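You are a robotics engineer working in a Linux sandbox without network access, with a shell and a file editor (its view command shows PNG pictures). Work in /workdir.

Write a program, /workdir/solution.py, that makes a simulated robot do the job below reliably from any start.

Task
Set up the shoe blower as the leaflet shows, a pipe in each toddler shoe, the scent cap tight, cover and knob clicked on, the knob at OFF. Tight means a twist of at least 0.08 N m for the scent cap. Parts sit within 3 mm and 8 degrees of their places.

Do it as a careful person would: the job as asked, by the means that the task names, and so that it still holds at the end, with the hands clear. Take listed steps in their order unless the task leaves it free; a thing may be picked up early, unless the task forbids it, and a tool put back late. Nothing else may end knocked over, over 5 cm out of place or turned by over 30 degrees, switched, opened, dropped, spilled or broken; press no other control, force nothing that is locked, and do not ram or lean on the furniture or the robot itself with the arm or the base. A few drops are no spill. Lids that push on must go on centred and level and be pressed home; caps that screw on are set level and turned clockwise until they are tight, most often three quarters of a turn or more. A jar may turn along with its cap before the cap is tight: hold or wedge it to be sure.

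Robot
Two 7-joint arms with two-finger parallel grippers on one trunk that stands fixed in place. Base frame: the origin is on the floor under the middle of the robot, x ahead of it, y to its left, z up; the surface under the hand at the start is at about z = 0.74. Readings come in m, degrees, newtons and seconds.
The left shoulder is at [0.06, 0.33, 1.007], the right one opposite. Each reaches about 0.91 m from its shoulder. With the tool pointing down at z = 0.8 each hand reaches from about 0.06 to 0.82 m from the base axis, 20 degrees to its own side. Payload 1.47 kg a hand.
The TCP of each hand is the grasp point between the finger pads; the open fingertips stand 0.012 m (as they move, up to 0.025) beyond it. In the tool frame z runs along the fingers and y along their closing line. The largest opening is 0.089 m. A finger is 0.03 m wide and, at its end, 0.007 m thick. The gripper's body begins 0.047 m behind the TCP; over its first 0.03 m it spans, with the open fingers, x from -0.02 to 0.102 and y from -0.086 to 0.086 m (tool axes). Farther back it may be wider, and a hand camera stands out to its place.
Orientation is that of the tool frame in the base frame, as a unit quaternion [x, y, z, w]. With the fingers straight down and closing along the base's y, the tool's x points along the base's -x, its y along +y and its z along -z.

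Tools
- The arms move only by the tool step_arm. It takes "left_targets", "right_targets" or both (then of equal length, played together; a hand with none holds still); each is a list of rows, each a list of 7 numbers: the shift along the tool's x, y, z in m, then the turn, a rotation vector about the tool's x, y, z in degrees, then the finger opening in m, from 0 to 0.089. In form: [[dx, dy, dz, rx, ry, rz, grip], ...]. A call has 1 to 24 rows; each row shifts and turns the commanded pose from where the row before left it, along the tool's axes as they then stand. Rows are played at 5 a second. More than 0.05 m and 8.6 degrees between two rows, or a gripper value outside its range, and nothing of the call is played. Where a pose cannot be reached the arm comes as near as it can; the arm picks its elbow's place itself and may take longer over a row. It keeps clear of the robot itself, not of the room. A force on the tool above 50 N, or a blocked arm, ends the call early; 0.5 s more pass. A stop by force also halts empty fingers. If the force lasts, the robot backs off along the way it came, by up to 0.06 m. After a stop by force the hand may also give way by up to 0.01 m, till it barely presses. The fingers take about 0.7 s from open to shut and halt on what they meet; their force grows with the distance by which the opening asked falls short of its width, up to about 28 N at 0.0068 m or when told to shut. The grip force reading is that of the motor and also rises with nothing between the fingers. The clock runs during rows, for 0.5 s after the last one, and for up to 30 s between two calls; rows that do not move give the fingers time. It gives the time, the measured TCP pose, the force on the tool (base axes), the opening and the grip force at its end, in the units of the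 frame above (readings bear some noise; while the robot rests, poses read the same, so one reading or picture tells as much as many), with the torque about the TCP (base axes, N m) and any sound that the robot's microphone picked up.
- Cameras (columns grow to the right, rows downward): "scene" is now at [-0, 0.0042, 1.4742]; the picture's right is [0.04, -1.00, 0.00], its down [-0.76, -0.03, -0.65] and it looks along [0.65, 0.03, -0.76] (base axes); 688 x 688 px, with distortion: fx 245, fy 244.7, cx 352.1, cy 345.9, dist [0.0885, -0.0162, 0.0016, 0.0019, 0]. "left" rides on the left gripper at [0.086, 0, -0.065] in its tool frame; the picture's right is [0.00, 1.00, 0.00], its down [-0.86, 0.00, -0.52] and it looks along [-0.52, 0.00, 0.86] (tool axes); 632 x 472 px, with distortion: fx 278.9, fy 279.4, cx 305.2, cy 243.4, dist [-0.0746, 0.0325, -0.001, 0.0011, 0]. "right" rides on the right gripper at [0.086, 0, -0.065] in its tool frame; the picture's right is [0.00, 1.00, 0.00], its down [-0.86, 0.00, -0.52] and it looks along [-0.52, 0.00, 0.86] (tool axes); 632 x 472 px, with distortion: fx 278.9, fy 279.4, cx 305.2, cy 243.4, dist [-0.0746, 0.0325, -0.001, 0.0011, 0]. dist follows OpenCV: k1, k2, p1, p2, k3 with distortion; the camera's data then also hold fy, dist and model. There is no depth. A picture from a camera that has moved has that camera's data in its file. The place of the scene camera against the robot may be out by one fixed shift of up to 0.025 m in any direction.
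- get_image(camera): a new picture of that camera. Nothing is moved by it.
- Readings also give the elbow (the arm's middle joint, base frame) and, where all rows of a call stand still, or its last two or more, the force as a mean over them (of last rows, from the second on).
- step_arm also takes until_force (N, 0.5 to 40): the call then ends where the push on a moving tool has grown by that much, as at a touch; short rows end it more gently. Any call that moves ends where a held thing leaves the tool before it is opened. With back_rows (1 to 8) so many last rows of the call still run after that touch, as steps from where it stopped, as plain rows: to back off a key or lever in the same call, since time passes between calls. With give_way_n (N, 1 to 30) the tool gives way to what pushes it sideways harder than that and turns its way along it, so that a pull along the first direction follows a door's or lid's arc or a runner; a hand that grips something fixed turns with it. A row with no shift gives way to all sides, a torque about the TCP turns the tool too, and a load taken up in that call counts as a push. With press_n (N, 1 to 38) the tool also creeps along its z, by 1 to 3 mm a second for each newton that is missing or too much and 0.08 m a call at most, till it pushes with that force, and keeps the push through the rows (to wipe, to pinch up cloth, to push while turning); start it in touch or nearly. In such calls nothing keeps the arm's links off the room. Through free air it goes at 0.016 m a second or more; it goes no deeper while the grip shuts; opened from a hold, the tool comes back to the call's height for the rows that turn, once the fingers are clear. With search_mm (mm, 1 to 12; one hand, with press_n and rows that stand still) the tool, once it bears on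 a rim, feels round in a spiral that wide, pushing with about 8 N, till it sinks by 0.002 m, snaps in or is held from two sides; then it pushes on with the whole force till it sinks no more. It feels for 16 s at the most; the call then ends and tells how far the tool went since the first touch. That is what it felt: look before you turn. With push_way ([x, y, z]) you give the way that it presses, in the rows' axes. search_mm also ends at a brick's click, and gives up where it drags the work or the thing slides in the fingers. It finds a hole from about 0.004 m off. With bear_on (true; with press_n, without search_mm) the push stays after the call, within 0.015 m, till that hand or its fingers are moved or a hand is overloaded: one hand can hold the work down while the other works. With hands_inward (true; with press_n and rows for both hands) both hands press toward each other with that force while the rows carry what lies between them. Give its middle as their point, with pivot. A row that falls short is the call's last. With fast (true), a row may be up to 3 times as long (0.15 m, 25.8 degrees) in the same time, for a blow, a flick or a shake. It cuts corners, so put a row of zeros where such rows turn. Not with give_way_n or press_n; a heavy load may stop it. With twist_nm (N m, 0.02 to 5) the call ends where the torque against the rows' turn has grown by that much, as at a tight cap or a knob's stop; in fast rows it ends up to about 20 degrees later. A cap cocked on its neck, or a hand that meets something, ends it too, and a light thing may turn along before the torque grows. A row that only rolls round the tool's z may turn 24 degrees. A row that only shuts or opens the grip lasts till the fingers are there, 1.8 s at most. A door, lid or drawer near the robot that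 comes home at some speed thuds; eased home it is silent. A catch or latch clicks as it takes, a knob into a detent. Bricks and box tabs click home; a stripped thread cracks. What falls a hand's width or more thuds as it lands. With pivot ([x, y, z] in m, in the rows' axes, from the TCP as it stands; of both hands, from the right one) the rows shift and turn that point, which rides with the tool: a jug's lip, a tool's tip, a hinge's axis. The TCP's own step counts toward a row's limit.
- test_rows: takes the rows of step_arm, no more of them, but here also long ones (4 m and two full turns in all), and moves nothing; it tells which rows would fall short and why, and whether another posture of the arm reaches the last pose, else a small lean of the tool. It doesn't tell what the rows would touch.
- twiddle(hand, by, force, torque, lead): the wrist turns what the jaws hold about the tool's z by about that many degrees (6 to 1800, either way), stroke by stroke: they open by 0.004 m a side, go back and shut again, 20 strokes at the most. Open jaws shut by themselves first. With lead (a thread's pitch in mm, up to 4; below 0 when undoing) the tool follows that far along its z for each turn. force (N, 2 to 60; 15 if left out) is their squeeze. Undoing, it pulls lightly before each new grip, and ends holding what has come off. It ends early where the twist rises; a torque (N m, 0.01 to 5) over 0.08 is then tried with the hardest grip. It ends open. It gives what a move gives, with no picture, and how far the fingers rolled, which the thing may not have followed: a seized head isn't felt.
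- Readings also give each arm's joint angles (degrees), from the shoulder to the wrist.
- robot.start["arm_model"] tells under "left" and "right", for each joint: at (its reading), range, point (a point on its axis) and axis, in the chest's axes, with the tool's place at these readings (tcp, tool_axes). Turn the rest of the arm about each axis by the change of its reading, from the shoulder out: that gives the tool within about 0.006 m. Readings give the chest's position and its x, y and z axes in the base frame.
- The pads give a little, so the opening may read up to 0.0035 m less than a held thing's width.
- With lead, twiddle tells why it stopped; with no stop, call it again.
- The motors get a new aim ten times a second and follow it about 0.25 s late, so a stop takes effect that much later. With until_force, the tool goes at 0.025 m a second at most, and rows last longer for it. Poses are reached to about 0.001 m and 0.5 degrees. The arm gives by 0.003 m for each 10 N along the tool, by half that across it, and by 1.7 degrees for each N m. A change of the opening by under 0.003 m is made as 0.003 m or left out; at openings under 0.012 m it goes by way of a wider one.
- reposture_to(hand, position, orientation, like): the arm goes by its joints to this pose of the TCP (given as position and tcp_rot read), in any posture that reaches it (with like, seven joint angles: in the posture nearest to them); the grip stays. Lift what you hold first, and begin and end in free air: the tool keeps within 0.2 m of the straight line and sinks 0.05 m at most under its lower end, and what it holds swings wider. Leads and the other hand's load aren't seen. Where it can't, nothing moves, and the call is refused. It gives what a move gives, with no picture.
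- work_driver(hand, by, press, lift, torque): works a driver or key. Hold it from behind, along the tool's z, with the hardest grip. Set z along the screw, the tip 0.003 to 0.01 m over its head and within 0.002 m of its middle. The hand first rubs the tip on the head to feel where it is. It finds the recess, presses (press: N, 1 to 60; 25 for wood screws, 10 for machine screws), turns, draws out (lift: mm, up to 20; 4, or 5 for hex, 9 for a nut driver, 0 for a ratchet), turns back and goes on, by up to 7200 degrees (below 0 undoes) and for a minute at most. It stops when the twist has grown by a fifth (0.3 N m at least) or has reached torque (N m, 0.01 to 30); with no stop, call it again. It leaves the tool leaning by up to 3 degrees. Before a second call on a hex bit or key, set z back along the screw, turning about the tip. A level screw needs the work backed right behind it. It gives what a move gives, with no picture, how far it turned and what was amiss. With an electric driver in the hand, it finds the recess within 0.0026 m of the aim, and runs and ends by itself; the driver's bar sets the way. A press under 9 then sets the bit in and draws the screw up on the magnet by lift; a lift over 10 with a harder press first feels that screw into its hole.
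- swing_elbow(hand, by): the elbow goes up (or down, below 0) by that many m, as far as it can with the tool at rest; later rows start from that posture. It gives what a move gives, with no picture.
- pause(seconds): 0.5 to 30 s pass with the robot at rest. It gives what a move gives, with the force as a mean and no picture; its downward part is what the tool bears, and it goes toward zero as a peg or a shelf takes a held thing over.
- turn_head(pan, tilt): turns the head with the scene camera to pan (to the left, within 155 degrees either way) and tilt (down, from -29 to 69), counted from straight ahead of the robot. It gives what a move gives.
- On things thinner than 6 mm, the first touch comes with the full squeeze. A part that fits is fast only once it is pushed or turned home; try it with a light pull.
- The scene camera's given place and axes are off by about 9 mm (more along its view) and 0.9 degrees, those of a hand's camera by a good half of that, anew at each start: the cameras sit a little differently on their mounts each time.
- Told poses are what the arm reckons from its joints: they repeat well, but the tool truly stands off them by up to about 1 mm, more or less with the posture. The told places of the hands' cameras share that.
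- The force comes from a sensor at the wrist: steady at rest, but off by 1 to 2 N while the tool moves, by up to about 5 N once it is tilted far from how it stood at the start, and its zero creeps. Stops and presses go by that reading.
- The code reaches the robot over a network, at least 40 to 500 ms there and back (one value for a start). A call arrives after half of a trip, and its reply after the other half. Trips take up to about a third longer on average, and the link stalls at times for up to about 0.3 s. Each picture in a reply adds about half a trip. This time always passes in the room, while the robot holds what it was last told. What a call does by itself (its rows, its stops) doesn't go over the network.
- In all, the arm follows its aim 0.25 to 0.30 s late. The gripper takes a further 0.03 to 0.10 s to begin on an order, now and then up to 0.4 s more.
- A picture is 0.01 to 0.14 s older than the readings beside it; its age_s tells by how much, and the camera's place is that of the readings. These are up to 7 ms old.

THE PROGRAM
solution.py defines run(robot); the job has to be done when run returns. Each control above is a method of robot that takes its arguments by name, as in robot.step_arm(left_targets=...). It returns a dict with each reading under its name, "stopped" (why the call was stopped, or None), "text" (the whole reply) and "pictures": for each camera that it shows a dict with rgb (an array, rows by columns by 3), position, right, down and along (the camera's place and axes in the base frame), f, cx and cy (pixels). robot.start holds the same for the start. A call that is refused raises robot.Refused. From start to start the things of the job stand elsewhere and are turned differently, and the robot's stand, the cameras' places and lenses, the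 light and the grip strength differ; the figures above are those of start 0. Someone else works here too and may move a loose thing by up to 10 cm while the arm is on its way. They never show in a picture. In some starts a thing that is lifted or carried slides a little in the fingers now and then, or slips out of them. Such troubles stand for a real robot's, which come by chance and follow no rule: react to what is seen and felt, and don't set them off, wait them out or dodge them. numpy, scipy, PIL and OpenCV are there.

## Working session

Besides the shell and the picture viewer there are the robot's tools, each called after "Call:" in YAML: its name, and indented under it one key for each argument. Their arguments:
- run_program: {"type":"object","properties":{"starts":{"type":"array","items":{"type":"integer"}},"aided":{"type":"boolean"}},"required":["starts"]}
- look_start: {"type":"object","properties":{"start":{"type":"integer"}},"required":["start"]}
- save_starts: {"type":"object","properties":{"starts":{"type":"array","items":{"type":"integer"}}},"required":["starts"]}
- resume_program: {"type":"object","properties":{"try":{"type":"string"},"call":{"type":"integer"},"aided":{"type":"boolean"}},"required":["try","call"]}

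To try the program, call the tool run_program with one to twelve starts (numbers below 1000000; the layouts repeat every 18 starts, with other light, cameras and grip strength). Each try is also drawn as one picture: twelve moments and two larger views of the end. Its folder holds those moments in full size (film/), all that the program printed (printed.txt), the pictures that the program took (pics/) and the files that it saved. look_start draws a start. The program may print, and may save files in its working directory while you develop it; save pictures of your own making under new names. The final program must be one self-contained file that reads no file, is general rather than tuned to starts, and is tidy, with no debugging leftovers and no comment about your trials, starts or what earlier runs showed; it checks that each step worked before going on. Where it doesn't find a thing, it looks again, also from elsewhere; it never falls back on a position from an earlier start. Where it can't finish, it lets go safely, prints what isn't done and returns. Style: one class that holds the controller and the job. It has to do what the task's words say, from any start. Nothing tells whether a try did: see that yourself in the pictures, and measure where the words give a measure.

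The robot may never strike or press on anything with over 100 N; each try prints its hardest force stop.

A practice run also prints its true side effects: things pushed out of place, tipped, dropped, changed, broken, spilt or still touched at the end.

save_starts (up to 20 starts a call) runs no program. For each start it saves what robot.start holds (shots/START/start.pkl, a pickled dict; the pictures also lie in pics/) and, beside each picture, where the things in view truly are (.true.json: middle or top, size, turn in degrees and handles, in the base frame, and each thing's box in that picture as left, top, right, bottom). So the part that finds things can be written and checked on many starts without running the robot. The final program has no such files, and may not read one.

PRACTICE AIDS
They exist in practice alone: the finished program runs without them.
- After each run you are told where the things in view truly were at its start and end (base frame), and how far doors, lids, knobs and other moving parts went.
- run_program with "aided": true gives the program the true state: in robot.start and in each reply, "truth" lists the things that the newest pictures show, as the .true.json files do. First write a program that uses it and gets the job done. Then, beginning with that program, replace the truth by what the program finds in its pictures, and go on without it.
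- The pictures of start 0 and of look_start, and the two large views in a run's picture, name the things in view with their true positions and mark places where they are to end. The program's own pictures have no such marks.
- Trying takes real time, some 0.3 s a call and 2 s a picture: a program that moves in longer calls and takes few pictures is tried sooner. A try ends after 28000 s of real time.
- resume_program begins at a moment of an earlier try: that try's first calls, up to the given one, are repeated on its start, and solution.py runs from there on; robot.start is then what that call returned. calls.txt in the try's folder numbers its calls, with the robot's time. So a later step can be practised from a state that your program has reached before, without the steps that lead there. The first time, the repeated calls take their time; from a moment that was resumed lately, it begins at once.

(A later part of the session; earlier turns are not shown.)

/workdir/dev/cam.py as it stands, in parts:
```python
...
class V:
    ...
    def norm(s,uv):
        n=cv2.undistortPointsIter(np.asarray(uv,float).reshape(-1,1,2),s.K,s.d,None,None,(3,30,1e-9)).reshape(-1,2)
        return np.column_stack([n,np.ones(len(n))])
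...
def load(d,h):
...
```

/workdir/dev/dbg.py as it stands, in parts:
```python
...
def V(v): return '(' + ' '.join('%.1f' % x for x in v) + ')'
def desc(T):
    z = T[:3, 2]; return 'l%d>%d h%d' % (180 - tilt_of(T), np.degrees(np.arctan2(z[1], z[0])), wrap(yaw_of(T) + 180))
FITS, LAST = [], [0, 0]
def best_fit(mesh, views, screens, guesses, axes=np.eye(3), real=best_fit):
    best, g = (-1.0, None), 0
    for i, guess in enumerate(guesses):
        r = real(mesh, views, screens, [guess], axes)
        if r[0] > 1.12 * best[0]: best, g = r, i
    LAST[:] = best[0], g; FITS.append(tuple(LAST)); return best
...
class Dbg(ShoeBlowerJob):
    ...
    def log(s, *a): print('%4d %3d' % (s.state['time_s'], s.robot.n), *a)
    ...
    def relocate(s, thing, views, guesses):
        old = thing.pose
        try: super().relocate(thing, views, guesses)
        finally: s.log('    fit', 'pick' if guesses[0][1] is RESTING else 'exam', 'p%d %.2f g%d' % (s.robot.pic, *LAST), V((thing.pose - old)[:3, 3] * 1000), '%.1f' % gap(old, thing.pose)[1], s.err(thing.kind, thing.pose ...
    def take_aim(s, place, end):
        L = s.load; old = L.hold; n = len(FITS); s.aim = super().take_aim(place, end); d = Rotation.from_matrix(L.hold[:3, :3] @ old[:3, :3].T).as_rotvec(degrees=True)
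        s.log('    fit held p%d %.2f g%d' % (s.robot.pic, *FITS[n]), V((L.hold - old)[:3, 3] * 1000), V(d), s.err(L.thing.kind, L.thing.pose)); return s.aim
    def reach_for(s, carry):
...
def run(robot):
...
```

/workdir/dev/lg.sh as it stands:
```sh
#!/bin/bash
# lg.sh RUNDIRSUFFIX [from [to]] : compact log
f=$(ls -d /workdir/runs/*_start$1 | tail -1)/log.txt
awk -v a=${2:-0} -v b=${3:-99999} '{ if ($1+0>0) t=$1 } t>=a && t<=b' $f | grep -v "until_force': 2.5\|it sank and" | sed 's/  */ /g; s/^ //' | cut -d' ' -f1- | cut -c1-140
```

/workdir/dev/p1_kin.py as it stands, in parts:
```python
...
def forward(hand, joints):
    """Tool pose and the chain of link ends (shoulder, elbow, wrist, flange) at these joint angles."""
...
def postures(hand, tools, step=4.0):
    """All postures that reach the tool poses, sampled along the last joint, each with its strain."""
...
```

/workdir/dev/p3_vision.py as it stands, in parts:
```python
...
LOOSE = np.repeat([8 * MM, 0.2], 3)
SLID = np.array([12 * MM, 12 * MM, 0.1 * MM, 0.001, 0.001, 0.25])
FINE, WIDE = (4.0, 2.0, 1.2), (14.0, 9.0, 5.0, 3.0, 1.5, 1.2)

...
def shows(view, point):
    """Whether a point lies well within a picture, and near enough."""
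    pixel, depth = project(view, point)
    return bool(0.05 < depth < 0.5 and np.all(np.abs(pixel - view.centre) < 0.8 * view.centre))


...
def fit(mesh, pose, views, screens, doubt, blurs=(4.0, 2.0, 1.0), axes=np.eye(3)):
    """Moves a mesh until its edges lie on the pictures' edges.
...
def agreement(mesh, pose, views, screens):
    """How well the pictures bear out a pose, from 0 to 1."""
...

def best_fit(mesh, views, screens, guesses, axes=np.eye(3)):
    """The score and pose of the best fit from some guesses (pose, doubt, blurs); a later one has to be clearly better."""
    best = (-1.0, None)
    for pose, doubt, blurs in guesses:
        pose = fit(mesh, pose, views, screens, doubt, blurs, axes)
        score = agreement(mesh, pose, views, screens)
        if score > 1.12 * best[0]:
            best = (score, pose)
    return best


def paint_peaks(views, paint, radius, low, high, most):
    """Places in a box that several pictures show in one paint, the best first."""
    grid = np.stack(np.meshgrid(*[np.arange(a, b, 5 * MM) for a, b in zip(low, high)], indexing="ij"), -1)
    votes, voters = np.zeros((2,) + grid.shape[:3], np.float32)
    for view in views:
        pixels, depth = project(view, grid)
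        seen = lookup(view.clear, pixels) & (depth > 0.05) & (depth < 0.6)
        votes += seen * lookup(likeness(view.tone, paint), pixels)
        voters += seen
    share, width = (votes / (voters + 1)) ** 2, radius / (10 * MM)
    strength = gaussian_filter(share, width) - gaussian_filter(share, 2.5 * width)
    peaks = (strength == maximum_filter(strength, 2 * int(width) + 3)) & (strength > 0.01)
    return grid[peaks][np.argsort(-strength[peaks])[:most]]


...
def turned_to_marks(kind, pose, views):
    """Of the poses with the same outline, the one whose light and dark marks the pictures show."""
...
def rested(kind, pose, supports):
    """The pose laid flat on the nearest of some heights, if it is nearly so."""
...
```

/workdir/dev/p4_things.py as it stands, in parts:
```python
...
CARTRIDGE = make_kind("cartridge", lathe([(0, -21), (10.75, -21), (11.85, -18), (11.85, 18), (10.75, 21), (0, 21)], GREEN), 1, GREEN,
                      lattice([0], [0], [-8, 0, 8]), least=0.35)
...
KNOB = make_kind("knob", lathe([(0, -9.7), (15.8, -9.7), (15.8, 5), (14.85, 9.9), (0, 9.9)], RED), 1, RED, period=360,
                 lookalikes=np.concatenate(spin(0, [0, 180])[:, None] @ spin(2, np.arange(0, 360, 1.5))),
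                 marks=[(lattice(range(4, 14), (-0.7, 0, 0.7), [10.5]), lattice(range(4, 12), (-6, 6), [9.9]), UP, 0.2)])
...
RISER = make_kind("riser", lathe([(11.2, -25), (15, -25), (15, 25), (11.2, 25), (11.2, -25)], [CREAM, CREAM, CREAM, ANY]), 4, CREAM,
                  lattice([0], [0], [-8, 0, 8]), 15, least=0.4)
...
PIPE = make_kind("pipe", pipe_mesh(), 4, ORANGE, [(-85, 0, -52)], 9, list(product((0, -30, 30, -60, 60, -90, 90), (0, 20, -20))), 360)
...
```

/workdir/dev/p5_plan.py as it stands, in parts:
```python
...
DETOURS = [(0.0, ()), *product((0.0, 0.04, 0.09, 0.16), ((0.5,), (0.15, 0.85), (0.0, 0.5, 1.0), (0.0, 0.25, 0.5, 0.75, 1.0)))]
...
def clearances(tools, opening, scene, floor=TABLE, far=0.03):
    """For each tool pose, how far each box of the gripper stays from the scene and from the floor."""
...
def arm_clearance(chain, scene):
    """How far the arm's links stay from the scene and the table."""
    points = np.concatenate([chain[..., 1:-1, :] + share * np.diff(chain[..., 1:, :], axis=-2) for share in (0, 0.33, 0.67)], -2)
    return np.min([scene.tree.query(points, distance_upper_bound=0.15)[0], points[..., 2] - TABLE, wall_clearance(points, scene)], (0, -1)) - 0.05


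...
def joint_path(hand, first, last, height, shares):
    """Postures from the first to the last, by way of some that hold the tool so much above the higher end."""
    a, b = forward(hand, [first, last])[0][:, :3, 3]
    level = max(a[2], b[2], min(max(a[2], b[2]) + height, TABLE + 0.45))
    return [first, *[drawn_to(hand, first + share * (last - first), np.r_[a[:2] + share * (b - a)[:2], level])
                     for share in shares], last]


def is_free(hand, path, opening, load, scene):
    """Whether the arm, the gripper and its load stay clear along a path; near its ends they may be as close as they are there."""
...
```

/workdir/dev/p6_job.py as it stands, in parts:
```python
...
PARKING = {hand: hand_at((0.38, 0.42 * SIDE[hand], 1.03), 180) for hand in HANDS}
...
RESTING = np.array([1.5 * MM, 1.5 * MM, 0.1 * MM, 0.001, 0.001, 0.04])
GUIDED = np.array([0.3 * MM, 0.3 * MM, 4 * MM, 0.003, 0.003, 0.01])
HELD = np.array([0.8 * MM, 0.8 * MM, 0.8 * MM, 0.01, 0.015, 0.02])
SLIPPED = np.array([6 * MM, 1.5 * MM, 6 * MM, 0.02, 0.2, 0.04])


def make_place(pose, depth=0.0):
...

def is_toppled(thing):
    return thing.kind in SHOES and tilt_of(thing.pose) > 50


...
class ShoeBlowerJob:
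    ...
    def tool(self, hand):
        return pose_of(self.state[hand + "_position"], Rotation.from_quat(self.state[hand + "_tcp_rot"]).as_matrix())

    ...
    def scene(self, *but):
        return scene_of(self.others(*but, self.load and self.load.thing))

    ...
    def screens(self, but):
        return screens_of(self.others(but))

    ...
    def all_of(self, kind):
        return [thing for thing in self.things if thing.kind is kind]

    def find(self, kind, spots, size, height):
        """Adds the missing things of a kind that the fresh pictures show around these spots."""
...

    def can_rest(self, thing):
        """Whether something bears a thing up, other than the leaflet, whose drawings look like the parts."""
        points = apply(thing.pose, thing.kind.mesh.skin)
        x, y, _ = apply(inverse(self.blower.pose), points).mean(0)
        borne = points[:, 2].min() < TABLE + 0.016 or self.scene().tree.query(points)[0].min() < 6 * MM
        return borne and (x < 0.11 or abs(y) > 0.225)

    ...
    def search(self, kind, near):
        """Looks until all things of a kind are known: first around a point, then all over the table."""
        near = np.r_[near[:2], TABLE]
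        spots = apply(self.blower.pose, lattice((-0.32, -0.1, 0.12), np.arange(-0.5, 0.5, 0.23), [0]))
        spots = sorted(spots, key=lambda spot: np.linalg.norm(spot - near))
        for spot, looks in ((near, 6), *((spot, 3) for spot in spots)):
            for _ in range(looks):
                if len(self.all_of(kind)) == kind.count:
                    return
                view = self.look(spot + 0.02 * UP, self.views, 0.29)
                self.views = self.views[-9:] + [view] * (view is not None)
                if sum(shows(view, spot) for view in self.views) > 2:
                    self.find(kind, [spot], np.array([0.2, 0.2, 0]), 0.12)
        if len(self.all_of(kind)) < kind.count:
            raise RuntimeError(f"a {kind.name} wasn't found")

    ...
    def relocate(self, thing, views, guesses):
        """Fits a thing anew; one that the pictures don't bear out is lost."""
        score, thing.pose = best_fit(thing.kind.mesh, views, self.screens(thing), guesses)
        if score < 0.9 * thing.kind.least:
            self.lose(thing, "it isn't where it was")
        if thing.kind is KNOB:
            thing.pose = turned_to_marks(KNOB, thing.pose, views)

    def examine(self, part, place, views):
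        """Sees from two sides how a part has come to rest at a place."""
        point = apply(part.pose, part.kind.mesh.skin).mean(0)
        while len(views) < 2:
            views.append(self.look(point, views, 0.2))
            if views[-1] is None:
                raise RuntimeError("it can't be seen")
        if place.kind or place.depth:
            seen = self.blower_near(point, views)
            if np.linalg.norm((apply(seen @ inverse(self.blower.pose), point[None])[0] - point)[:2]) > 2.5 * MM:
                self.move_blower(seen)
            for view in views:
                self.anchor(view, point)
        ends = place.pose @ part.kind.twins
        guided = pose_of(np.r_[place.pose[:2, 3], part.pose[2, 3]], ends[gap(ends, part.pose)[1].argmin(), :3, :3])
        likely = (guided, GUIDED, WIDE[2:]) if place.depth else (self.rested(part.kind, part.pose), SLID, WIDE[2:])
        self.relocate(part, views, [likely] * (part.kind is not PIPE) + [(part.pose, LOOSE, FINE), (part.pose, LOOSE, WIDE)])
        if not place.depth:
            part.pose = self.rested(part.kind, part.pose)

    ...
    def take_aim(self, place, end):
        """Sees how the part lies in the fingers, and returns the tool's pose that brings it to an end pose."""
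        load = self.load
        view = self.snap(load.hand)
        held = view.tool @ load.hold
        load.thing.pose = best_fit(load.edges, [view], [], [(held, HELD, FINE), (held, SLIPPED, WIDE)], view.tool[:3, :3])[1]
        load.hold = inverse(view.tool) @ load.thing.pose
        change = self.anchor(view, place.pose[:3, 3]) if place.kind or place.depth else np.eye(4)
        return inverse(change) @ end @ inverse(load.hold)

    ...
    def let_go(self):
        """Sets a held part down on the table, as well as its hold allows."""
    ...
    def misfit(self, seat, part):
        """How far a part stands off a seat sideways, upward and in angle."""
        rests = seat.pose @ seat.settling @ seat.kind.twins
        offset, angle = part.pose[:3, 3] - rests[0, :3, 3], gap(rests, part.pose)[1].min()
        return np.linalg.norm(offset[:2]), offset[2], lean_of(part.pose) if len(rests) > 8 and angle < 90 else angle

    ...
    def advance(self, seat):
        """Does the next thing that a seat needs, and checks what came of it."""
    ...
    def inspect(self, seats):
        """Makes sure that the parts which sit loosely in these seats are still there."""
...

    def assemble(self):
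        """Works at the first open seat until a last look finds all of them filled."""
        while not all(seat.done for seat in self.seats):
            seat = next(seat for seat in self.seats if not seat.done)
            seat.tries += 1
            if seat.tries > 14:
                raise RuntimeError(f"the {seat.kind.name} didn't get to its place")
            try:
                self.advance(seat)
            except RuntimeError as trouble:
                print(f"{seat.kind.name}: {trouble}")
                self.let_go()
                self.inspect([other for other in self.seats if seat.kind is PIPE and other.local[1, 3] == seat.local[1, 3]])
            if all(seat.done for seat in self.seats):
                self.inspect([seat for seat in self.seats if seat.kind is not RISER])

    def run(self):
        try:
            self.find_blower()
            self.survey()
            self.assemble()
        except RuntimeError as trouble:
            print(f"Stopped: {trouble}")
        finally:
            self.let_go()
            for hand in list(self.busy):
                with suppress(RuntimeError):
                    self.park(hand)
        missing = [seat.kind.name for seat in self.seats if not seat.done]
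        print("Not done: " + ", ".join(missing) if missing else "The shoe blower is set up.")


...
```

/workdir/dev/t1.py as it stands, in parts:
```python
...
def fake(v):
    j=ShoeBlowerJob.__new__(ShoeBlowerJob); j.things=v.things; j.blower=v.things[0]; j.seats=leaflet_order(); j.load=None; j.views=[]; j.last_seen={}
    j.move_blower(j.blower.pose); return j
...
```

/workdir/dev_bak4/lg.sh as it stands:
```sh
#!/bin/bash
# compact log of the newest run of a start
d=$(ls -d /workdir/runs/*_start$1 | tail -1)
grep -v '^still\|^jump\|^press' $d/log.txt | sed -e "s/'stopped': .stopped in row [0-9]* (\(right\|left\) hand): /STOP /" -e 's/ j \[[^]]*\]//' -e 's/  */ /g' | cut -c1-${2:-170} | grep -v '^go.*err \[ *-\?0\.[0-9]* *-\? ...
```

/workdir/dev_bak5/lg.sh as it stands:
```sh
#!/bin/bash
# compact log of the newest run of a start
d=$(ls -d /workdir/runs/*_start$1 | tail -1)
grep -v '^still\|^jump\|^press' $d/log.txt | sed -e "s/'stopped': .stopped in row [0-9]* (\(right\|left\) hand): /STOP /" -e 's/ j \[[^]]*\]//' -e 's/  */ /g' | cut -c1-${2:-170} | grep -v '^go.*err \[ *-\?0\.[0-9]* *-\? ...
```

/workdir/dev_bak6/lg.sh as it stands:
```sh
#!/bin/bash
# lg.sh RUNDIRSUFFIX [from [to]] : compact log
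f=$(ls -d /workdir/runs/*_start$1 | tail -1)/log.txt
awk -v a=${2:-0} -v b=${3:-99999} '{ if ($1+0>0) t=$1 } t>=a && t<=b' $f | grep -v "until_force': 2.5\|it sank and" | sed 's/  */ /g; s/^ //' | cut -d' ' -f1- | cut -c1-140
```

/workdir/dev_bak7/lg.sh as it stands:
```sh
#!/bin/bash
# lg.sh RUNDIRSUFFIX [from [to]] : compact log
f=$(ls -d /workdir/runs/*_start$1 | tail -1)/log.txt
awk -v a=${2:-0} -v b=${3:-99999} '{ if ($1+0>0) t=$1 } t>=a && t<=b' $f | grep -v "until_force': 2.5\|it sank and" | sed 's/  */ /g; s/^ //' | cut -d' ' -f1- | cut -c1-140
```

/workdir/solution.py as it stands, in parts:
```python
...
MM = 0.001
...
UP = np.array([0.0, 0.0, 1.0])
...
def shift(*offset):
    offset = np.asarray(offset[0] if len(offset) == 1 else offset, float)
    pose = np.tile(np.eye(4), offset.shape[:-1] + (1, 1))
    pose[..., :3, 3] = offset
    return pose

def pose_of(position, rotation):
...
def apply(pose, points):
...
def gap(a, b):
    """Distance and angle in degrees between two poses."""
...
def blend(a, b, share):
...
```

```bash
cd /workdir && export OMP_NUM_THREADS=1 && python3 - <<'EOF'
def sub(f,a,b):
    s=open(f).read(); assert s.count(a)==1,(f,a,s.count(a)); open(f,'w').write(s.replace(a,b))
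J='dev/p6_job.py'; V='dev/p3_vision.py'
sub(J,'''GUIDED = np.array([0.3 * MM, 0.3 * MM, 4 * MM, 0.003, 0.003, 0.01])
HELD = np.array([0.8 * MM, 0.8 * MM, 0.8 * MM, 0.01, 0.015, 0.02])
SLIPPED = np.array([6 * MM, 1.5 * MM, 6 * MM, 0.02, 0.2, 0.04])
''','''GUIDED = np.array([0.3 * MM, 0.3 * MM, 4 * MM, 0.003, 0.003, 0.01])
''')
sub(V,'''FINE, WIDE =''','''HELD = np.array([0.8 * MM, 0.8 * MM, 0.8 * MM, 0.01, 0.015, 0.02])
SAGGED = np.array([1.2 * MM, 0.8 * MM, 1.5 * MM, 0.01, 0.03, 0.02])
SLIPPED = np.array([6 * MM, 1.5 * MM, 6 * MM, 0.02, 0.2, 0.04])
FINE, WIDE =''')
sub(V,'''def best_fit(mesh, views, screens, guesses, axes=np.eye(3)):''','''def best_fit(mesh, views, screens, guesses):''')
sub(V,'''        pose = fit(mesh, pose, views, screens, doubt, blurs, axes)
        score =''','''        pose = fit(mesh, pose, views, screens, doubt, blurs)
        score =''')
sub(V,'''def paint_peaks(''','''def held_fit(edges, view, held):
    """Where a part in the fingers lies; any change needs proof, and a slide downward the least."""
    guesses = [(held, HELD, FINE), *[(shift(0, 0, -sag * MM) @ held, SAGGED, FINE) for sag in (4, 8, 12)], (held, SLIPPED, WIDE)]
    poses = np.array([fit(edges, pose, [view], [], doubt, blurs, view.tool[:3, :3]) for pose, doubt, blurs in guesses])
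    moves = apply(poses - held, edges.skin).mean(1)
    sags = np.maximum(-moves[:, 2], 0)
    proof = 1 + gap(poses, held)[1] / 40 + np.linalg.norm(moves + np.outer(sags, UP), axis=1) / (25 * MM) + sags / (60 * MM)
    proof[1:] += 0.1
    return poses[np.argmax([agreement(edges, pose, [view], []) for pose in poses] / proof)]


def paint_peaks(''')
sub(J,'''        held = view.tool @ load.hold
        load.thing.pose = best_fit(load.edges, [view], [], [(held, HELD, FINE), (held, SLIPPED, WIDE)], view.tool[:3, :3])[1]
''','''        load.thing.pose = held_fit(load.edges, view, view.tool @ load.hold)
''')
sub(J,'score < 0.9 * thing.kind.least','score < 0.75 * thing.kind.least')
sub(J,'''def is_toppled(thing):''','''def seated_guesses(seat):
    """Where a part may stand that a seat guides: at any height from home to barely in."""
    poses = [blend(seat.pose @ seat.settling, shift(0, 0, 0.7 * seat.depth) @ seat.pose, share) for share in (0, 0.5, 1)]
    return [(pose, GUIDED, WIDE[2:]) for pose in poses if seat.depth and seat.kind is not PIPE]


def is_toppled(thing):''')
sub(J,'''        ends = place.pose @ part.kind.twins
        guided = pose_of(np.r_[place.pose[:2, 3], part.pose[2, 3]], ends[gap(ends, part.pose)[1].argmin(), :3, :3])
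        likely = (guided, GUIDED, WIDE[2:]) if place.depth else (self.rested(part.kind, part.pose), SLID, WIDE[2:])
        self.relocate(part, views, [likely] * (part.kind is not PIPE) + [(part.pose, LOOSE, FINE), (part.pose, LOOSE, WIDE)])
''','''        guesses = [(part.pose, LOOSE, FINE), (part.pose, LOOSE, WIDE)]
        if part.kind is not PIPE and place.depth:
            guesses = [(shift(0, 0, part.pose[2, 3] - place.pose[2, 3]) @ place.pose, GUIDED, WIDE[2:]), *seated_guesses(place), *guesses]
        elif part.kind is not PIPE:
            guesses = [(self.rested(part.kind, part.pose), SLID, WIDE[2:]), *guesses]
        self.relocate(part, views, guesses)
''')
sub(J,'''                if sum(shows(view, spot) for view in self.views) > 2:
                    self.find(''','''                if sum(shows(view, spot) for view in self.views) > 2:
                    self.find_seated(kind)
                    self.find(''')
sub(J,'''    def can_rest(self, thing):''','''    def find_seated(self, kind):
        """Adds the missing things of a kind that the fresh pictures show in empty seats."""
        for seat in self.seats:
            views = [view for view in self.views if shows(view, seat.pose[:3, 3])][-4:]
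            empty = seat.kind is kind and all(gap(thing.pose, seat.pose)[0] > 0.03 for thing in self.all_of(kind))
            if empty and seat.tries and len(views) > 1 and len(self.all_of(kind)) < kind.count:
                score, pose = best_fit(kind.mesh, views, self.screens(None), seated_guesses(seat))
                if score > 1.1 * kind.least:
                    self.things.append(Record(kind=kind, score=score, pose=turned_to_marks(kind, pose, views) if kind is KNOB else pose))

    def can_rest(self, thing):''')
s=open(J).read()
a=s.index('    def assemble(self):'); b=s.index('    def run(self):')
s=s[:a]+'''    def fill_seats(self):
        """Works at the first open seat until none is left."""
        while not all(seat.done for seat in self.seats):
            seat = next(seat for seat in self.seats if not seat.done)
            seat.tries += 1
            if seat.tries > 20:
                raise RuntimeError(f"the {seat.kind.name} didn't get to its place")
            try:
                self.advance(seat)
            except RuntimeError as trouble:
                print(f"{seat.kind.name}: {trouble}")
                self.let_go()
                self.inspect([other for other in self.seats if seat.kind is PIPE and other.local[1, 3] == seat.local[1, 3]])

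    def assemble(self):
        """Fills the seats, then looks the work over and mends what has shifted."""
        self.fill_seats()
        for _ in range(3):
            self.inspect([seat for seat in self.seats if seat.kind is not RISER])
            if all(seat.done for seat in self.seats):
                return
            self.fill_seats()

'''+s[b:]
open(J,'w').write(s)
D='dev/dbg.py'
sub(D,'def best_fit(mesh, views, screens, guesses, axes=np.eye(3), real=best_fit):','def best_fit(mesh, views, screens, guesses, real=best_fit):')
sub(D,'r = real(mesh, views, screens, [guess], axes)','r = real(mesh, views, screens, [guess])')
sub(D,'''s.log('    fit held p%d %.2f g%d' % (s.robot.pic, *FITS[n]), V(''','''s.log('    SLIP held p%d' % s.robot.pic if gap(L.hold, old)[0] > .003 else '    fit held p%d' % s.robot.pic, V(''')
EOF
dev/lg.sh 56 1425 1720 | grep -v NOTHOME; awk '$2>=1470 && $2<=1500' runs/020_start56/moves.txt | cut -c1-150
```

```text
1425 967 fit exam p137 0.51 g0 (-7.8 -0.6 1.5) 9.5 T(-1.3 1.2 -0.1) t10/9
1425 967 HOME pipe 0.6 -0.4 2.0
1425 967 PLAN pipe R 13.8 w21 (-34.1 -565.7 14.2) l27>-17 h-11 -> station (0.2 -150.0 120.0) l65>-44 h135 cpu1
1438 973 fit pick p138 0.38 g0 (-0.5 2.2 -0.0) 0.6 T(-0.3 2.1 0.7) t92/91
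1441 976 fit pick p139 0.38 g0 (-0.0 0.3 -0.1) 0.3 T(-0.1 2.2 0.7) t92/91
1445 980 ! step {'until_force': 4} the force on the tool changed by as much as w 
1468 994 fit held p141 0.53 g0 (-2.3 -0.4 -0.4) (-0.4 0.1 -1.3) T(-1.7 3.8 0.9) t1/3
1473 999 fit held p142 0.54 g0 (-0.5 -0.7 0.6) (-0.4 0.1 -0.3) T(-1.5 4.2 1.5) t0/2
1486 1006 SPIRAL [[-0.0019, 0.0014, -0.0273]]
1490 1009 put (-2.2 1.5 -14.1) 3.9
pipe: it doesn't go in
1501 1018 fit held p143 0.53 g1 (10.8 2.2 -2.8) (1.6 -0.9 5.5) T(0.2 0.5 1.5) t91/90
1508 1025 fit held p144 0.54 g0 (-0.0 0.2 -0.4) (0.4 0.0 0.3) T(-0.2 0.8 1.8) t90/88
1513 1030 fit held p145 0.44 g0 (0.0 0.4 -0.2) (0.1 0.0 0.2) T(-0.4 0.7 1.8) t90/88
1517 1033 put (-0.1 0.2 1.7) 0.4
1527 1042 fit exam p147 0.49 g0 (-1.2 0.1 -2.1) 2.3 T(-0.5 0.6 -0.3) t91/91
1540 1050 fit exam p149 0.75 g0 (0.1 0.4 0.1) 0.1 T(-0.9 0.3 0.1) t0/0
1540 1050 HOME riser 0.7 0.1 0.1
1540 1050 fit exam p149 0.37 g0 (-0.6 0.9 0.2) 0.7 T(-0.9 0.1 0.2) t0/0
1540 1050 HOME blue shoe 1.1 0.0 0.3
1540 1050 PLAN pipe R 10.6 w21 (-320.9 -28.5 13.5) l35>176 h0 -> station (0.2 -150.0 120.0) l54>-44 h-44 cpu1
1553 1054 fit pick p150 0.63 g0 (-0.7 -0.2 -0.0) 0.2 T(-1.1 0.3 -0.4) t91/91
1558 1059 fit pick p151 0.60 g0 (-0.0 -0.2 -0.0) 0.0 T(-1.1 0.1 -0.4) t91/91
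1581 1077 fit held p153 0.32 g0 (0.3 -0.5 -0.4) (-0.4 -0.2 0.0) T(-1.3 2.0 -0.3) t0/1
1585 1082 fit held p154 0.29 g0 (-0.0 -0.1 -0.4) (-0.2 -0.3 -0.0) T(-0.9 2.8 -0.5) t0/1
1597 1087 SPIRAL [[0.0001, 0.0009, -0.0188]]
1600 1089 put (-0.4 0.7 -6.6) 11.0
pipe: it doesn't go in
1609 1096 fit held p155 0.51 g1 (-1.6 -2.0 -8.0) (-3.9 -5.5 2.0) T(-1.6 0.2 -0.4) t84/84
1617 1104 fit held p156 0.54 g0 (0.4 -0.1 -0.3) (-0.3 -0.2 -0.4) T(-1.7 0.1 -0.2) t90/90
1620 1107 fit held p157 0.53 g0 (0.2 0.1 0.2) (0.5 0.0 0.1) T(-1.6 0.0 -0.1) t90/90
1627 1112 put (0.9 -0.2 -2.4) 0.4
1638 1121 fit exam p159 0.53 g0 (-1.2 1.4 -0.0) 1.4 T(-1.6 0.7 -1.5) t91/91
1649 1128 fit exam p161 0.72 g0 (-0.4 -0.2 -0.0) 0.1 T(-1.3 0.1 0.1) t0/0
1649 1128 HOME riser 0.7 0.1 0.1
1649 1128 fit exam p161 0.38 g0 (0.1 -0.0 0.2) 0.0 T(-0.9 0.1 0.2) t0/0
1649 1128 HOME blue shoe 1.1 0.0 0.2
1649 1128 PLAN pipe R 10.8 w21 (-320.0 -27.5 11.5) l35>179 h-178 -> station (0.2 -150.0 120.0) l54>-44 h135 cpu1
1658 1133 fit pick p162 0.33 g0 (-1.9 1.2 0.1) 1.5 T(-2.4 1.2 -1.4) t91/91
1662 1137 fit pick p163 0.32 g0 (0.3 -0.4 0.1) 0.3 T(-2.3 0.9 -1.4) t91/91
1684 1155 fit held p165 0.46 g0 (-0.1 -0.6 -1.2) (0.2 0.2 -0.5) T(0.1 3.1 -0.3) t0/1
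1688 1159 fit held p166 0.47 g0 (-0.2 0.1 -0.5) (-0.0 0.1 -0.2) T(-0.1 3.0 0.4) t0/1
1704 1170 put (-0.5 0.8 -1.9) 0.7
1714 1179 fit exam p168 0.48 g0 (-6.0 -4.5 2.5) 9.7 T(-1.5 2.4 -1.2) t10/10
1714 1179 PLAN pipe R 3.1 w21 (-6.3 -154.2 121.6) l10>46 h-133 -> seat (0.2 -150.0 120.0) l0>-179 h-179 cpu0
995 1470 step r  (-75.2 -192.0 113.8) F (0.3 -0.3 -0.2) M [-0.02, 0.03, -0.02] w20.8   
996 1471 step r  (-73.9 -193.4 113.0) F (0.6 -0.4 -0.2) M [0.0, 0.05, -0.02] w20.8   
997 1472 step r  (-75.2 -192.4 113.5) F (0.5 -0.5 -0.2) M [-0.01, 0.05, -0.02] w20.8   
1000 1474 step r  (-78.4 -193.3 111.1) F (0.7 -0.5 0.0) M [0.01, 0.06, -0.03] w20.8   
1001 1475 step r  (-77.0 -192.0 112.3) F (0.7 -0.4 -0.3) M [-0.02, 0.05, -0.03] w20.8   
1002 1476 step r  (-78.4 -193.7 111.2) F (0.6 -0.3 0.4) M [0.01, 0.01, -0.04] w20.8   
1003 1477 step r  (-78.6 -192.8 112.3) F (0.9 -0.6 -0.1) M [0.03, 0.08, -0.03] w20.8   
1004 1479 step r {'until_force': 2.5} (-77.8 -192.8 109.7) F (0.8 -0.3 0.0) M [0.01, 0.07, -0.05] w20.8  the force on the tool changed by as much as w
1005 1481 step r {'press_n': 3} (-78.4 -192.9 108.0) F (0.6 -0.5 2.4) M [0.11, -0.13, 0.01] w20.8   
1006 1486 step r {'press_n': 8, 'search_mm': 2} (-80.0 -191.5 78.3) F (0.0 -0.6 1.7) M [0.07, -0.02, 0.01] w21.2  it sank and bears again, or is held 
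1007 1488 step r {'press_n': 4} (-80.2 -191.4 78.0) F (-0.2 -1.0 3.1) M [0.12, -0.09, -0.01] w21.2   
1008 1489 step r  (-80.3 -191.2 77.9) F (3.1 0.0 2.6) M [0.06, 0.04, -0.03] w21.2   
1009 1490 step r  (-80.2 -191.5 78.0) F (2.2 1.0 1.3) M [0.04, 0.0, 0.05] w21.2   
1010 1492 step r  (-80.5 -192.2 107.9) F (0.6 -0.6 -0.4) M [0.0, 0.03, 0.0] w21.2   
1011 1493 step r  (-80.5 -192.4 147.6) F (0.5 -0.6 -0.2) M [0.02, 0.05, 0.01] w20.8   
1012 1495 repo r  (-213.7 -153.1 147.9) F (0.2 -0.4 -0.1) M [0.04, 0.04, -0.01] w20.8 [2, 15, 44, 117, -38, 70, 92]  
1013 1497 repo r  (-347.8 -114.3 141.9) F (-0.2 -0.2 -0.1) M [0.01, -0.04, -0.02] w20.8 [-30, 12, 71, 127, 7, 68, 41]  
1014 1498 step r  (-348.5 -113.8 78.5) F (0.0 -0.3 -0.5) M [0.03, 0.0, -0.03] w20.8   
1015 1499 step r  (-347.6 -114.3 79.5) F (-0.1 -0.2 -0.5) M [0.01, -0.01, -0.02] w20.8   
1016 1500 step r  (-348.5 -114.3 78.5) F (-0.1 -0.1 -0.3) M [0.0, -0.03, -0.01] w20.8   
```

```bash
cd /workdir && dev/lg.sh 55 2660 2926 | awk '$0!=p{print} {p=$0}' | grep -v "fit pick"; awk '$2>=2850 && $2<=2926' runs/020_start55/moves.txt | cut -c1-135 | tail -32
```

```text
2668 1481 fit exam p296 0.40 g0 (-0.6 -0.4 0.1) 0.3 T(0.1 -0.4 0.1) t0/0
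2668 1481 HOME red shoe 1.1 0.0 0.3
2668 1481 PLAN blue shoe L 3.1 w44 (-68.4 344.5 8.0) l0>85 h86 -> seat (-123.0 -150.0 6.0) l0>0 h0 cpu1
2709 1515 fit held p300 0.28 g1 (5.2 -0.5 -0.8) (0.9 -7.7 0.5) T(-1.9 0.3 -1.2) t8/5
2715 1521 fit held p301 0.28 g0 (-0.5 0.5 0.4) (-0.2 0.1 -0.1) T(-1.4 -0.0 -1.4) t0/2
2718 1525 fit held p302 0.30 g0 (0.0 -0.2 0.1) (-0.2 -0.4 -0.3) T(-1.1 0.5 -0.9) t1/2
2721 1527 put (0.4 -0.0 1.4) 0.2
2733 1535 fit exam p304 0.41 g0 (1.8 -0.6 -0.7) 0.8 T(-0.0 -0.5 0.1) t0/0
2733 1535 NOTHOME blue shoe 3.1 0.0 0.9
2733 1535 PLAN blue shoe R 3.1 w44 (-120.0 -150.5 6.0) l0>-179 h-179 -> seat (-123.0 -150.0 6.0) l0>179 h179 cpu1
2758 1554 SLIDE
2759 1556 fit held p308 0.19 g0 (0.7 -1.1 0.1) (-0.0 0.2 0.1) T(-0.3 0.4 -0.2) t0/0
2761 1558 put (-0.6 0.3 0.3) 0.2
2772 1567 fit exam p310 0.38 g0 (0.2 -0.7 0.1) 0.4 T(-0.4 -0.9 0.1) t0/0
2772 1567 HOME blue shoe 1.3 0.0 0.6
2772 1567 PLAN red shoe L 3.1 w44 (-199.4 335.2 8.0) l0>-152 h-153 -> seat (-123.0 55.0 6.0) l0>0 h0 cpu0
2809 1597 fit held p314 0.39 g0 (0.9 0.1 0.2) (-0.1 0.3 -0.1) T(1.8 0.3 -0.4) t0/0
2814 1603 fit held p315 0.34 g0 (0.1 -0.2 0.2) (0.1 -0.2 0.1) T(1.5 0.1 -0.1) t0/0
2816 1605 put (-0.3 -0.0 0.3) 0.2
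2828 1614 fit exam p317 0.44 g0 (-1.4 -0.4 0.4) 0.2 T(0.1 -0.1 0.1) t0/0
2828 1614 HOME red shoe 0.9 0.0 0.0
2828 1614 PLAN blue shoe L 6.0 w44 (153.3 399.0 9.5) l15>59 h-120 -> seat (-123.0 -55.0 6.0) l14>179 h0 cpu0
blue shoe: no free way was found
2868 1643 REFUSED reposture_to it found no way there; nothing moved
2879 1653 fit held p321 0.42 g0 (-0.6 -0.0 0.5) (0.0 -1.4 0.1) T(0.0 0.3 1.3) t1/1
2884 1658 fit held p322 0.42 g0 (-0.2 0.4 0.3) (-0.1 -0.4 0.0) T(0.3 0.2 1.3) t0/0
2887 1661 put (0.2 -0.1 1.5) 0.1
2896 1670 fit exam p324 0.47 g2 (0.7 -1.3 -0.3) 1.7 T(0.4 0.4 1.3) t2/0
2896 1670 NOTHOME blue shoe 216.9 -6.0 45.0
2896 1670 PLAN blue shoe R 3.1 w44 (-339.4 -68.8 0.0) l0>-136 h-135 -> seat (-123.0 -55.0 6.0) l0>179 h179 cpu0
blue shoe: no free way was found
2898 1671 NOTHOME blue shoe 216.9 -6.0 45.0
2898 1671 PLAN blue shoe L 3.1 w44 (-339.4 -68.8 0.0) l0>45 h44 -> seat (-123.0 -55.0 6.0) l0>0 h0 cpu0
2920 1692 ! repo {} the held thing left the tool; the commanded p 
blue shoe: it slipped out of the fingers
2924 1693 SEARCH blue shoe (-105.0 -57.1 146.8)
1649 2877 repo l  (-305.6 -33.8 143.8) F (-1.8 -0.6 -0.8) M [0.09, -0.27, 0.01] w39.1 [-55, 19, 96, 134, -6, 49, -90]  
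1650 2878 step l  (-305.3 -33.0 80.0) F (-1.4 -1.0 -1.3) M [0.12, -0.2, -0.02] w39.1   
1651 2878 step l  (-305.2 -32.8 79.4) F (-1.1 -0.6 -1.6) M [0.09, -0.16, -0.01] w39.1   
1654 2881 step l  (-305.1 -33.7 42.8) F (-1.2 -0.8 -0.8) M [0.12, -0.2, 0.0] w39.1   
1655 2882 step l  (-304.6 -32.0 45.0) F (-0.8 -0.7 -1.3) M [0.1, -0.12, -0.02] w39.1   
1656 2883 step l  (-305.7 -32.8 43.4) F (-0.8 -0.4 -1.4) M [0.06, -0.12, -0.01] w39.1   
1659 2885 step l  (-304.6 -33.6 42.1) F (-1.1 -0.5 -1.3) M [0.1, -0.18, 0.0] w39.1   
1660 2886 step l  (-304.6 -33.2 42.0) F (-0.9 -0.7 -1.4) M [0.1, -0.14, -0.01] w39.1   
1661 2887 step l {'until_force': 2.5} (-304.5 -33.1 40.5) F (-1.3 -0.8 -0.9) M [0.05, -0.17, 0.01] w39.1  the force on the tool changed
1662 2888 step l  (-304.6 -33.1 40.5) F (-1.1 -0.5 -0.2) M [0.04, -0.13, 0.0] w63.9   
1663 2890 step l  (-290.3 -18.9 107.7) F (-1.2 -0.9 -0.2) M [0.09, -0.14, -0.01] w63.9   
1666 2892 step l  (-290.7 -18.6 129.4) F (-0.8 -0.3 -0.6) M [0.0, -0.08, -0.01] w63.9   
1667 2894 repo l  (-372.6 -46.6 129.0) F (-1.1 -0.4 -0.2) M [0.03, -0.15, 0.0] w63.9 [-76, 20, 131, 151, -40, 37, -114]  
1668 2895 step l  (-372.2 -45.7 123.7) F (-1.7 -0.5 -0.4) M [0.04, -0.24, 0.01] w63.9   
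1671 2898 step l  (-372.6 -45.9 129.2) F (-1.2 -0.1 -0.4) M [-0.01, -0.17, -0.01] w63.9   
1672 2900 repo l  (-324.7 -54.4 129.6) F (-0.6 -0.1 -0.4) M [0.01, -0.08, -0.03] w63.9 [-45, 13, 95, 135, -18, 48, -72]  
1673 2901 step l  (-325.8 -54.3 110.1) F (-0.8 -0.9 -0.3) M [0.12, -0.12, -0.04] w63.9   
1674 2902 step l  (-325.9 -54.8 108.7) F (-1.2 -0.3 -0.1) M [0.02, -0.17, -0.02] w63.9   
1675 2903 step l  (-324.7 -54.8 110.3) F (-0.8 -0.2 -0.5) M [0.03, -0.1, -0.03] w63.9   
1676 2904 step l  (-325.5 -54.5 109.9) F (-1.0 -0.3 -0.3) M [0.02, -0.14, -0.02] w63.9   
1679 2907 step l  (-324.5 -53.6 74.4) F (-0.9 -0.2 0.0) M [0.01, -0.12, -0.02] w63.9   
1680 2908 step l  (-325.9 -53.7 73.9) F (-1.3 -0.5 -0.1) M [0.04, -0.18, -0.03] w63.9   
1681 2908 step l  (-324.5 -53.5 75.1) F (-1.1 -0.3 -0.5) M [0.02, -0.15, -0.03] w63.9   
1684 2912 step l {'until_force': 4} (-324.8 -53.6 39.9) F (-1.1 -0.5 -0.4) M [0.05, -0.16, -0.02] w63.9   
1687 2916 step l  (-324.5 -54.0 41.0) F (-2.3 1.2 4.0) M [-0.03, -0.14, -0.07] w43.1   
1688 2916 step l  (-324.4 -54.1 40.9) F (-1.6 0.6 3.7) M [0.06, -0.2, 0.0] w43.1   
1689 2918 step l  (-324.7 -53.2 65.0) F (-0.9 0.1 -1.6) M [-0.02, -0.13, -0.03] w43.1   
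1690 2919 step l  (-324.5 -52.8 100.3) F (-1.1 0.0 -1.7) M [-0.01, -0.17, -0.02] w43.1   
1691 2920 step l  (-324.9 -53.4 146.3) F (-1.4 -0.4 -1.7) M [0.06, -0.2, -0.02] w43.1   
1692 2923 repo l  (-105.0 -57.1 146.8) F (-1.1 -0.4 -0.3) M [0.04, -0.15, -0.02] w0.0 [7, 31, 32, 93, -19, 62, -135] the held thing lef
1693 2924 step l  (-105.1 -56.9 146.8) F (-1.3 -0.3 -0.1) M [0.02, -0.18, -0.03] w63.9   
1694 2926 repo l  (-169.4 -57.1 203.9) F (-1.3 -0.6 -0.4) M [0.07, -0.18, -0.02] w63.9 [3, 17, 37, 103, -12, 63, -136]  
```

```bash
cd /workdir && export OMP_NUM_THREADS=1; cat > dev/c3.py <<'EOF'
exec(open('/workdir/dev/h5.py').read().split("if __name__=='__main__':\n    v=pic")[0])
v=pic(55,324); j=fake(v); j.state=v.state; hand='left'; sc=j.scene(); q0=np.array(v.state[hand+'_joint angles']); print(q0,forward(hand,q0)[0][:3,3])
joints,strain=postures(hand,PARKING[hand],2.0); strain=strain+np.abs(joints-q0).sum(1)/300
for index in np.argsort(strain)[:12:4]:
  print(joints[index].round(),strain[index].round(1))
  for det in DETOURS[:17:2]:
    path=joint_path(hand,q0,joints[index],*det); pieces=[np.linspace(a,b,int(np.abs(b-a).max()/3)+6) for a,b in zip(path,path[1:])]
    tools,chain=forward(hand,np.concatenate(pieces)); pl=[forward(hand,p)[0][:,:3,3] for p in pieces]
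    ast=max(np.linalg.norm(p-np.linspace(p[0],p[-1],len(p)),axis=1).max() for p in pl); dip=max(min(p[0,2],p[-1,2])-p[:,2].min() for p in pl)
    a=arm_clearance(chain,sc); c=clearances(tools,.064,sc).min(1); print(det[0],len(det[1]),is_free(hand,path,.064,np.zeros((0,3)),sc),V(np.array([ast,dip,a[0],a.min(),c[0],c.min()])*1e3))
# seated search
vs=[pic(55,n) for n in (25,26,27)]; j=fake(vs[0]); j.views=vs; j.seats[0].tries=1; j.find_seated(CARTRIDGE); t=j.all_of(CARTRIDGE); print(t and (t[0].score,V((t[0].pose[:3,3]-j.blower.pose[:3,3])*1e3)))
vs=[pic(55,n) for n in (23,24)]; j=fake(vs[1]); t=j.all_of(CARTRIDGE)[0]; j.examine(t,j.seats[0],vs); print(LAST,j.misfit(j.seats[0],t))
EOF
python3 dev/c3.py; awk '$2>=2828 && $2<=2870' runs/020_start55/moves.txt | cut -c1-135 | tail -8; dev/lg.sh 64 1786 1875 | awk '$0!=p{print} {p=$0}'
```

```text
[ -76.2   19.4  130.6  151.5  -40.    36.2 -113.6] [ 0.3  0.   0.9]
[ -6. -29.  -8. 133.  -4.  75. -12.] 1.6
0.0 0 False (139.0 58.8 229.5 174.6 30.0 7.8)
0.0 2 False (242.8 238.0 229.5 34.9 30.0 16.3)
0.0 5 False (160.6 157.8 229.5 36.3 30.0 30.0)
0.04 2 False (271.4 269.0 229.5 25.7 30.0 25.7)
0.04 5 False (183.8 183.0 229.5 18.5 30.0 30.0)
0.09 2 False (305.9 305.4 229.5 21.1 30.0 30.0)
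0.09 5 False (215.4 215.3 229.5 -2.7 30.0 30.0)
0.16 2 False (361.1 359.1 229.5 24.4 30.0 30.0)
0.16 5 False (268.7 264.2 229.5 -37.9 30.0 30.0)
[-16. -29.   1. 133.   0.  75. -16.] 1.6
0.0 0 False (140.5 57.8 229.5 175.8 30.0 9.3)
0.0 2 False (241.1 236.3 229.5 29.1 30.0 18.3)
0.0 5 False (173.1 169.7 229.5 23.5 30.0 30.0)
0.04 2 False (270.8 268.5 229.5 19.3 30.0 26.5)
0.04 5 False (198.7 197.4 229.5 5.2 30.0 30.0)
0.09 2 False (307.1 306.4 229.5 14.2 30.0 30.0)
0.09 5 False (234.8 234.4 229.5 -15.9 30.0 30.0)
0.16 2 False (357.6 355.4 229.5 19.9 30.0 30.0)
0.16 5 False (297.5 291.9 229.5 -43.9 30.0 30.0)
[ 17. -33. -26. 133. -14.  77.  -2.] 1.7
0.0 0 False (134.1 59.8 229.5 172.3 30.0 6.0)
0.0 2 False (237.4 233.4 229.5 55.5 30.0 20.4)
0.0 5 False (161.6 159.0 229.5 16.2 30.0 30.0)
0.04 2 False (261.4 259.9 229.5 49.3 30.0 30.0)
0.04 5 False (186.3 182.6 229.5 -6.3 30.0 30.0)
0.09 2 False (289.2 289.0 229.5 49.5 30.0 30.0)
0.09 5 False (220.6 211.1 229.5 -35.4 30.0 30.0)
0.16 2 False (339.6 335.7 229.5 49.1 30.0 30.0)
0.16 5 False (324.2 298.8 229.5 -31.2 30.0 30.0)
(np.float64(0.5928337561840552), '(61.6 -20.2 70.3)')
[np.float64(0.3929082009449794), 1] (np.float64(0.00033888514411606384), np.float64(0.0032328987163725564), np.float64(0.033487847066737686))
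1637 2857 step l  (127.5 356.4 107.9) F (-1.1 -0.3 -1.6) M [-0.01, -0.13, -0.05] w39.1   
1638 2859 step l  (127.8 356.3 145.2) F (-1.2 -0.1 -1.4) M [-0.04, -0.15, -0.06] w39.1   
1639 2863 step l  (128.0 356.4 174.6) F (-1.2 -0.4 -1.4) M [0.0, -0.14, -0.05] w39.1   
1640 2864 repo l  (127.1 355.0 209.3) F (-1.1 -0.2 -3.0) M [-0.01, -0.15, -0.06] w39.1 [-3, 53, -2, 45, -11, 72, 58]  
1641 2866 repo l  (19.6 258.2 214.0) F (-1.0 -0.4 -1.5) M [0.02, -0.09, -0.02] w39.1 [-18, 31, 23, 80, -8, 70, 20]  
1642 2867 repo l  (-89.3 161.1 213.8) F (-0.9 -0.4 -1.4) M [0.06, -0.1, -0.01] w39.1 [-36, 16, 49, 105, -6, 64, -18]  
1643 2869 repo l  (-196.9 63.9 213.3) F (-0.7 -0.2 -1.4) M [0.05, -0.1, -0.03] w39.1 [-57, 0, 84, 118, -3, 65, -56]  
1644 2870 repo l  (-197.2 63.2 303.5) F (-1.3 -0.6 -1.4) M [0.06, -0.14, -0.06] w39.1 [-52, -15, 80, 108, -5, 79, -54]  
1786 1092 FOUND (-161.6 358.3 8.0) t0 0.38 T(0.5 -0.3 0.0) t0/0 p155
1786 1092 NOTHOME blue shoe 509.8 2.0 91.9
1786 1092 PLAN blue shoe L 3.1 w44 (-161.6 358.3 8.0) l0>92 h91 -> seat (-122.9 -150.1 6.0) l0>0 h0 cpu0
1797 1099 fit pick p156 0.41 g0 (0.3 1.2 -0.0) 0.0 T(0.7 0.9 -0.0) t0/0
1801 1103 fit pick p157 0.39 g0 (-0.1 0.2 -0.0) 0.0 T(0.6 1.1 -0.0) t0/0
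1829 1122 fit held p159 0.32 g0 (0.6 -0.3 -0.1) (-0.2 -0.2 -0.1) T(1.0 0.3 0.5) t0/0
blue shoe: the arm doesn't get there
1844 1132 fit held p160 0.26 g1 (2.6 1.5 13.4) (-1.4 -3.7 1.1) T(-0.3 0.5 -2.7) t4/1
1855 1139 fit held p161 0.29 g0 (0.7 0.0 -0.4) (-0.2 0.1 -0.4) T(-0.4 -1.4 -2.9) t1/3
1858 1142 fit held p162 0.29 g0 (0.6 0.1 -1.1) (0.0 0.5 -0.2) T(-0.2 -1.2 -1.9) t1/4
1861 1144 put (-0.6 0.1 2.6) 0.1
1873 1153 fit exam p164 0.41 g0 (0.4 2.3 -2.6) 0.1 T(-0.2 0.3 0.1) t0/0
1873 1153 NOTHOME blue shoe 217.8 -6.0 89.8
1873 1153 PLAN blue shoe L 3.2 w44 (-340.2 -165.1 0.0) l14>-90 h89 -> seat (-122.9 -150.1 6.0) l14>-179 h0 cpu0
```

```bash
cd /workdir && export OMP_NUM_THREADS=1 && cat > dev/c3.py <<'EOF'
exec(open('/workdir/dev/h5.py').read().split("if __name__=='__main__':\n    v=pic")[0])
v=pic(55,324); j=fake(v); j.state=v.state; hand='left'; sc=j.scene(); q0=np.array(v.state[hand+'_joint angles'])
joints,strain=postures(hand,PARKING[hand],2.0); strain=strain+np.abs(joints-q0).sum(1)/300
for q in joint_path(hand,q0,joints[strain.argmin()],*DETOURS[4]): print(q.round(),V(forward(hand,q)[0][:3,3]*1e3),desc(forward(hand,q)[0]))
EOF
python3 dev/c3.py;  awk '$2>=1826 && $2<=1842' runs/020_start64/moves.txt | cut -c1-135
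```

```text
[ -76.   19.  131.  152.  -40.   36. -114.] (289.5 22.4 863.5) l13>-20 h-19
[ -85.   58.  136.  155.  -39.   40. -114.] (289.5 22.5 1030.0) l37>-74 h-6
[-79.  36. 136. 127. -27.  90. -88.] (312.1 121.9 1030.0) l9>96 h24
[-17. -66.  76. 151. -20.  68. -63.] (334.7 221.2 1030.0) l81>56 h117
[-15. -46.  32. 146. -12.  71. -37.] (357.4 320.6 1030.0) l33>72 h133
[ -6. -29.  -8. 133.  -4.  75. -12.] (380.0 420.0 1030.0) l0>-45 h-180
[ -6. -29.  -8. 133.  -4.  75. -12.] (380.0 420.0 1030.0) l0>-45 h-180
1118 1826 step l  (-103.4 -151.6 87.9) F (-0.5 -1.1 -1.0) M [0.16, -0.12, 0.01] w44.0   
1119 1827 step l  (-102.4 -151.3 86.5) F (-0.6 -1.4 -1.1) M [0.21, -0.13, 0.01] w44.0   
1120 1828 step l  (-103.5 -150.5 87.3) F (-0.5 -1.2 -0.7) M [0.18, -0.13, 0.02] w44.0   
1123 1832 step l  (-100.7 -150.0 57.7) F (-3.1 1.6 9.4) M [0.24, -0.02, 0.0] w42.0   
1124 1833 step l  (-100.5 -150.2 57.3) F (-3.9 1.3 16.6) M [0.65, 0.16, 0.1] w42.3   
1125 1834 step l  (-100.4 -151.1 57.2) F (-6.9 7.0 28.2) M [0.71, 0.14, 0.19] w42.3   
1126 1835 step l  (-100.3 -151.6 57.3) F (-5.2 3.6 31.8) M [1.08, 0.24, 0.2] w42.3   
1127 1837 step l  (-105.5 -148.2 64.6) F (-0.7 -1.2 -1.6) M [0.18, -0.16, 0.01] w42.3   
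1128 1839 step l  (-105.7 -147.8 146.1) F (-0.9 -1.1 -1.4) M [0.17, -0.19, 0.02] w42.3   
1129 1842 repo l  (-340.0 -146.4 146.3) F (-0.8 -1.4 -0.9) M [0.24, -0.13, 0.02] w42.3 [-60, 16, 112, 137, -20, 50, -26]  
```

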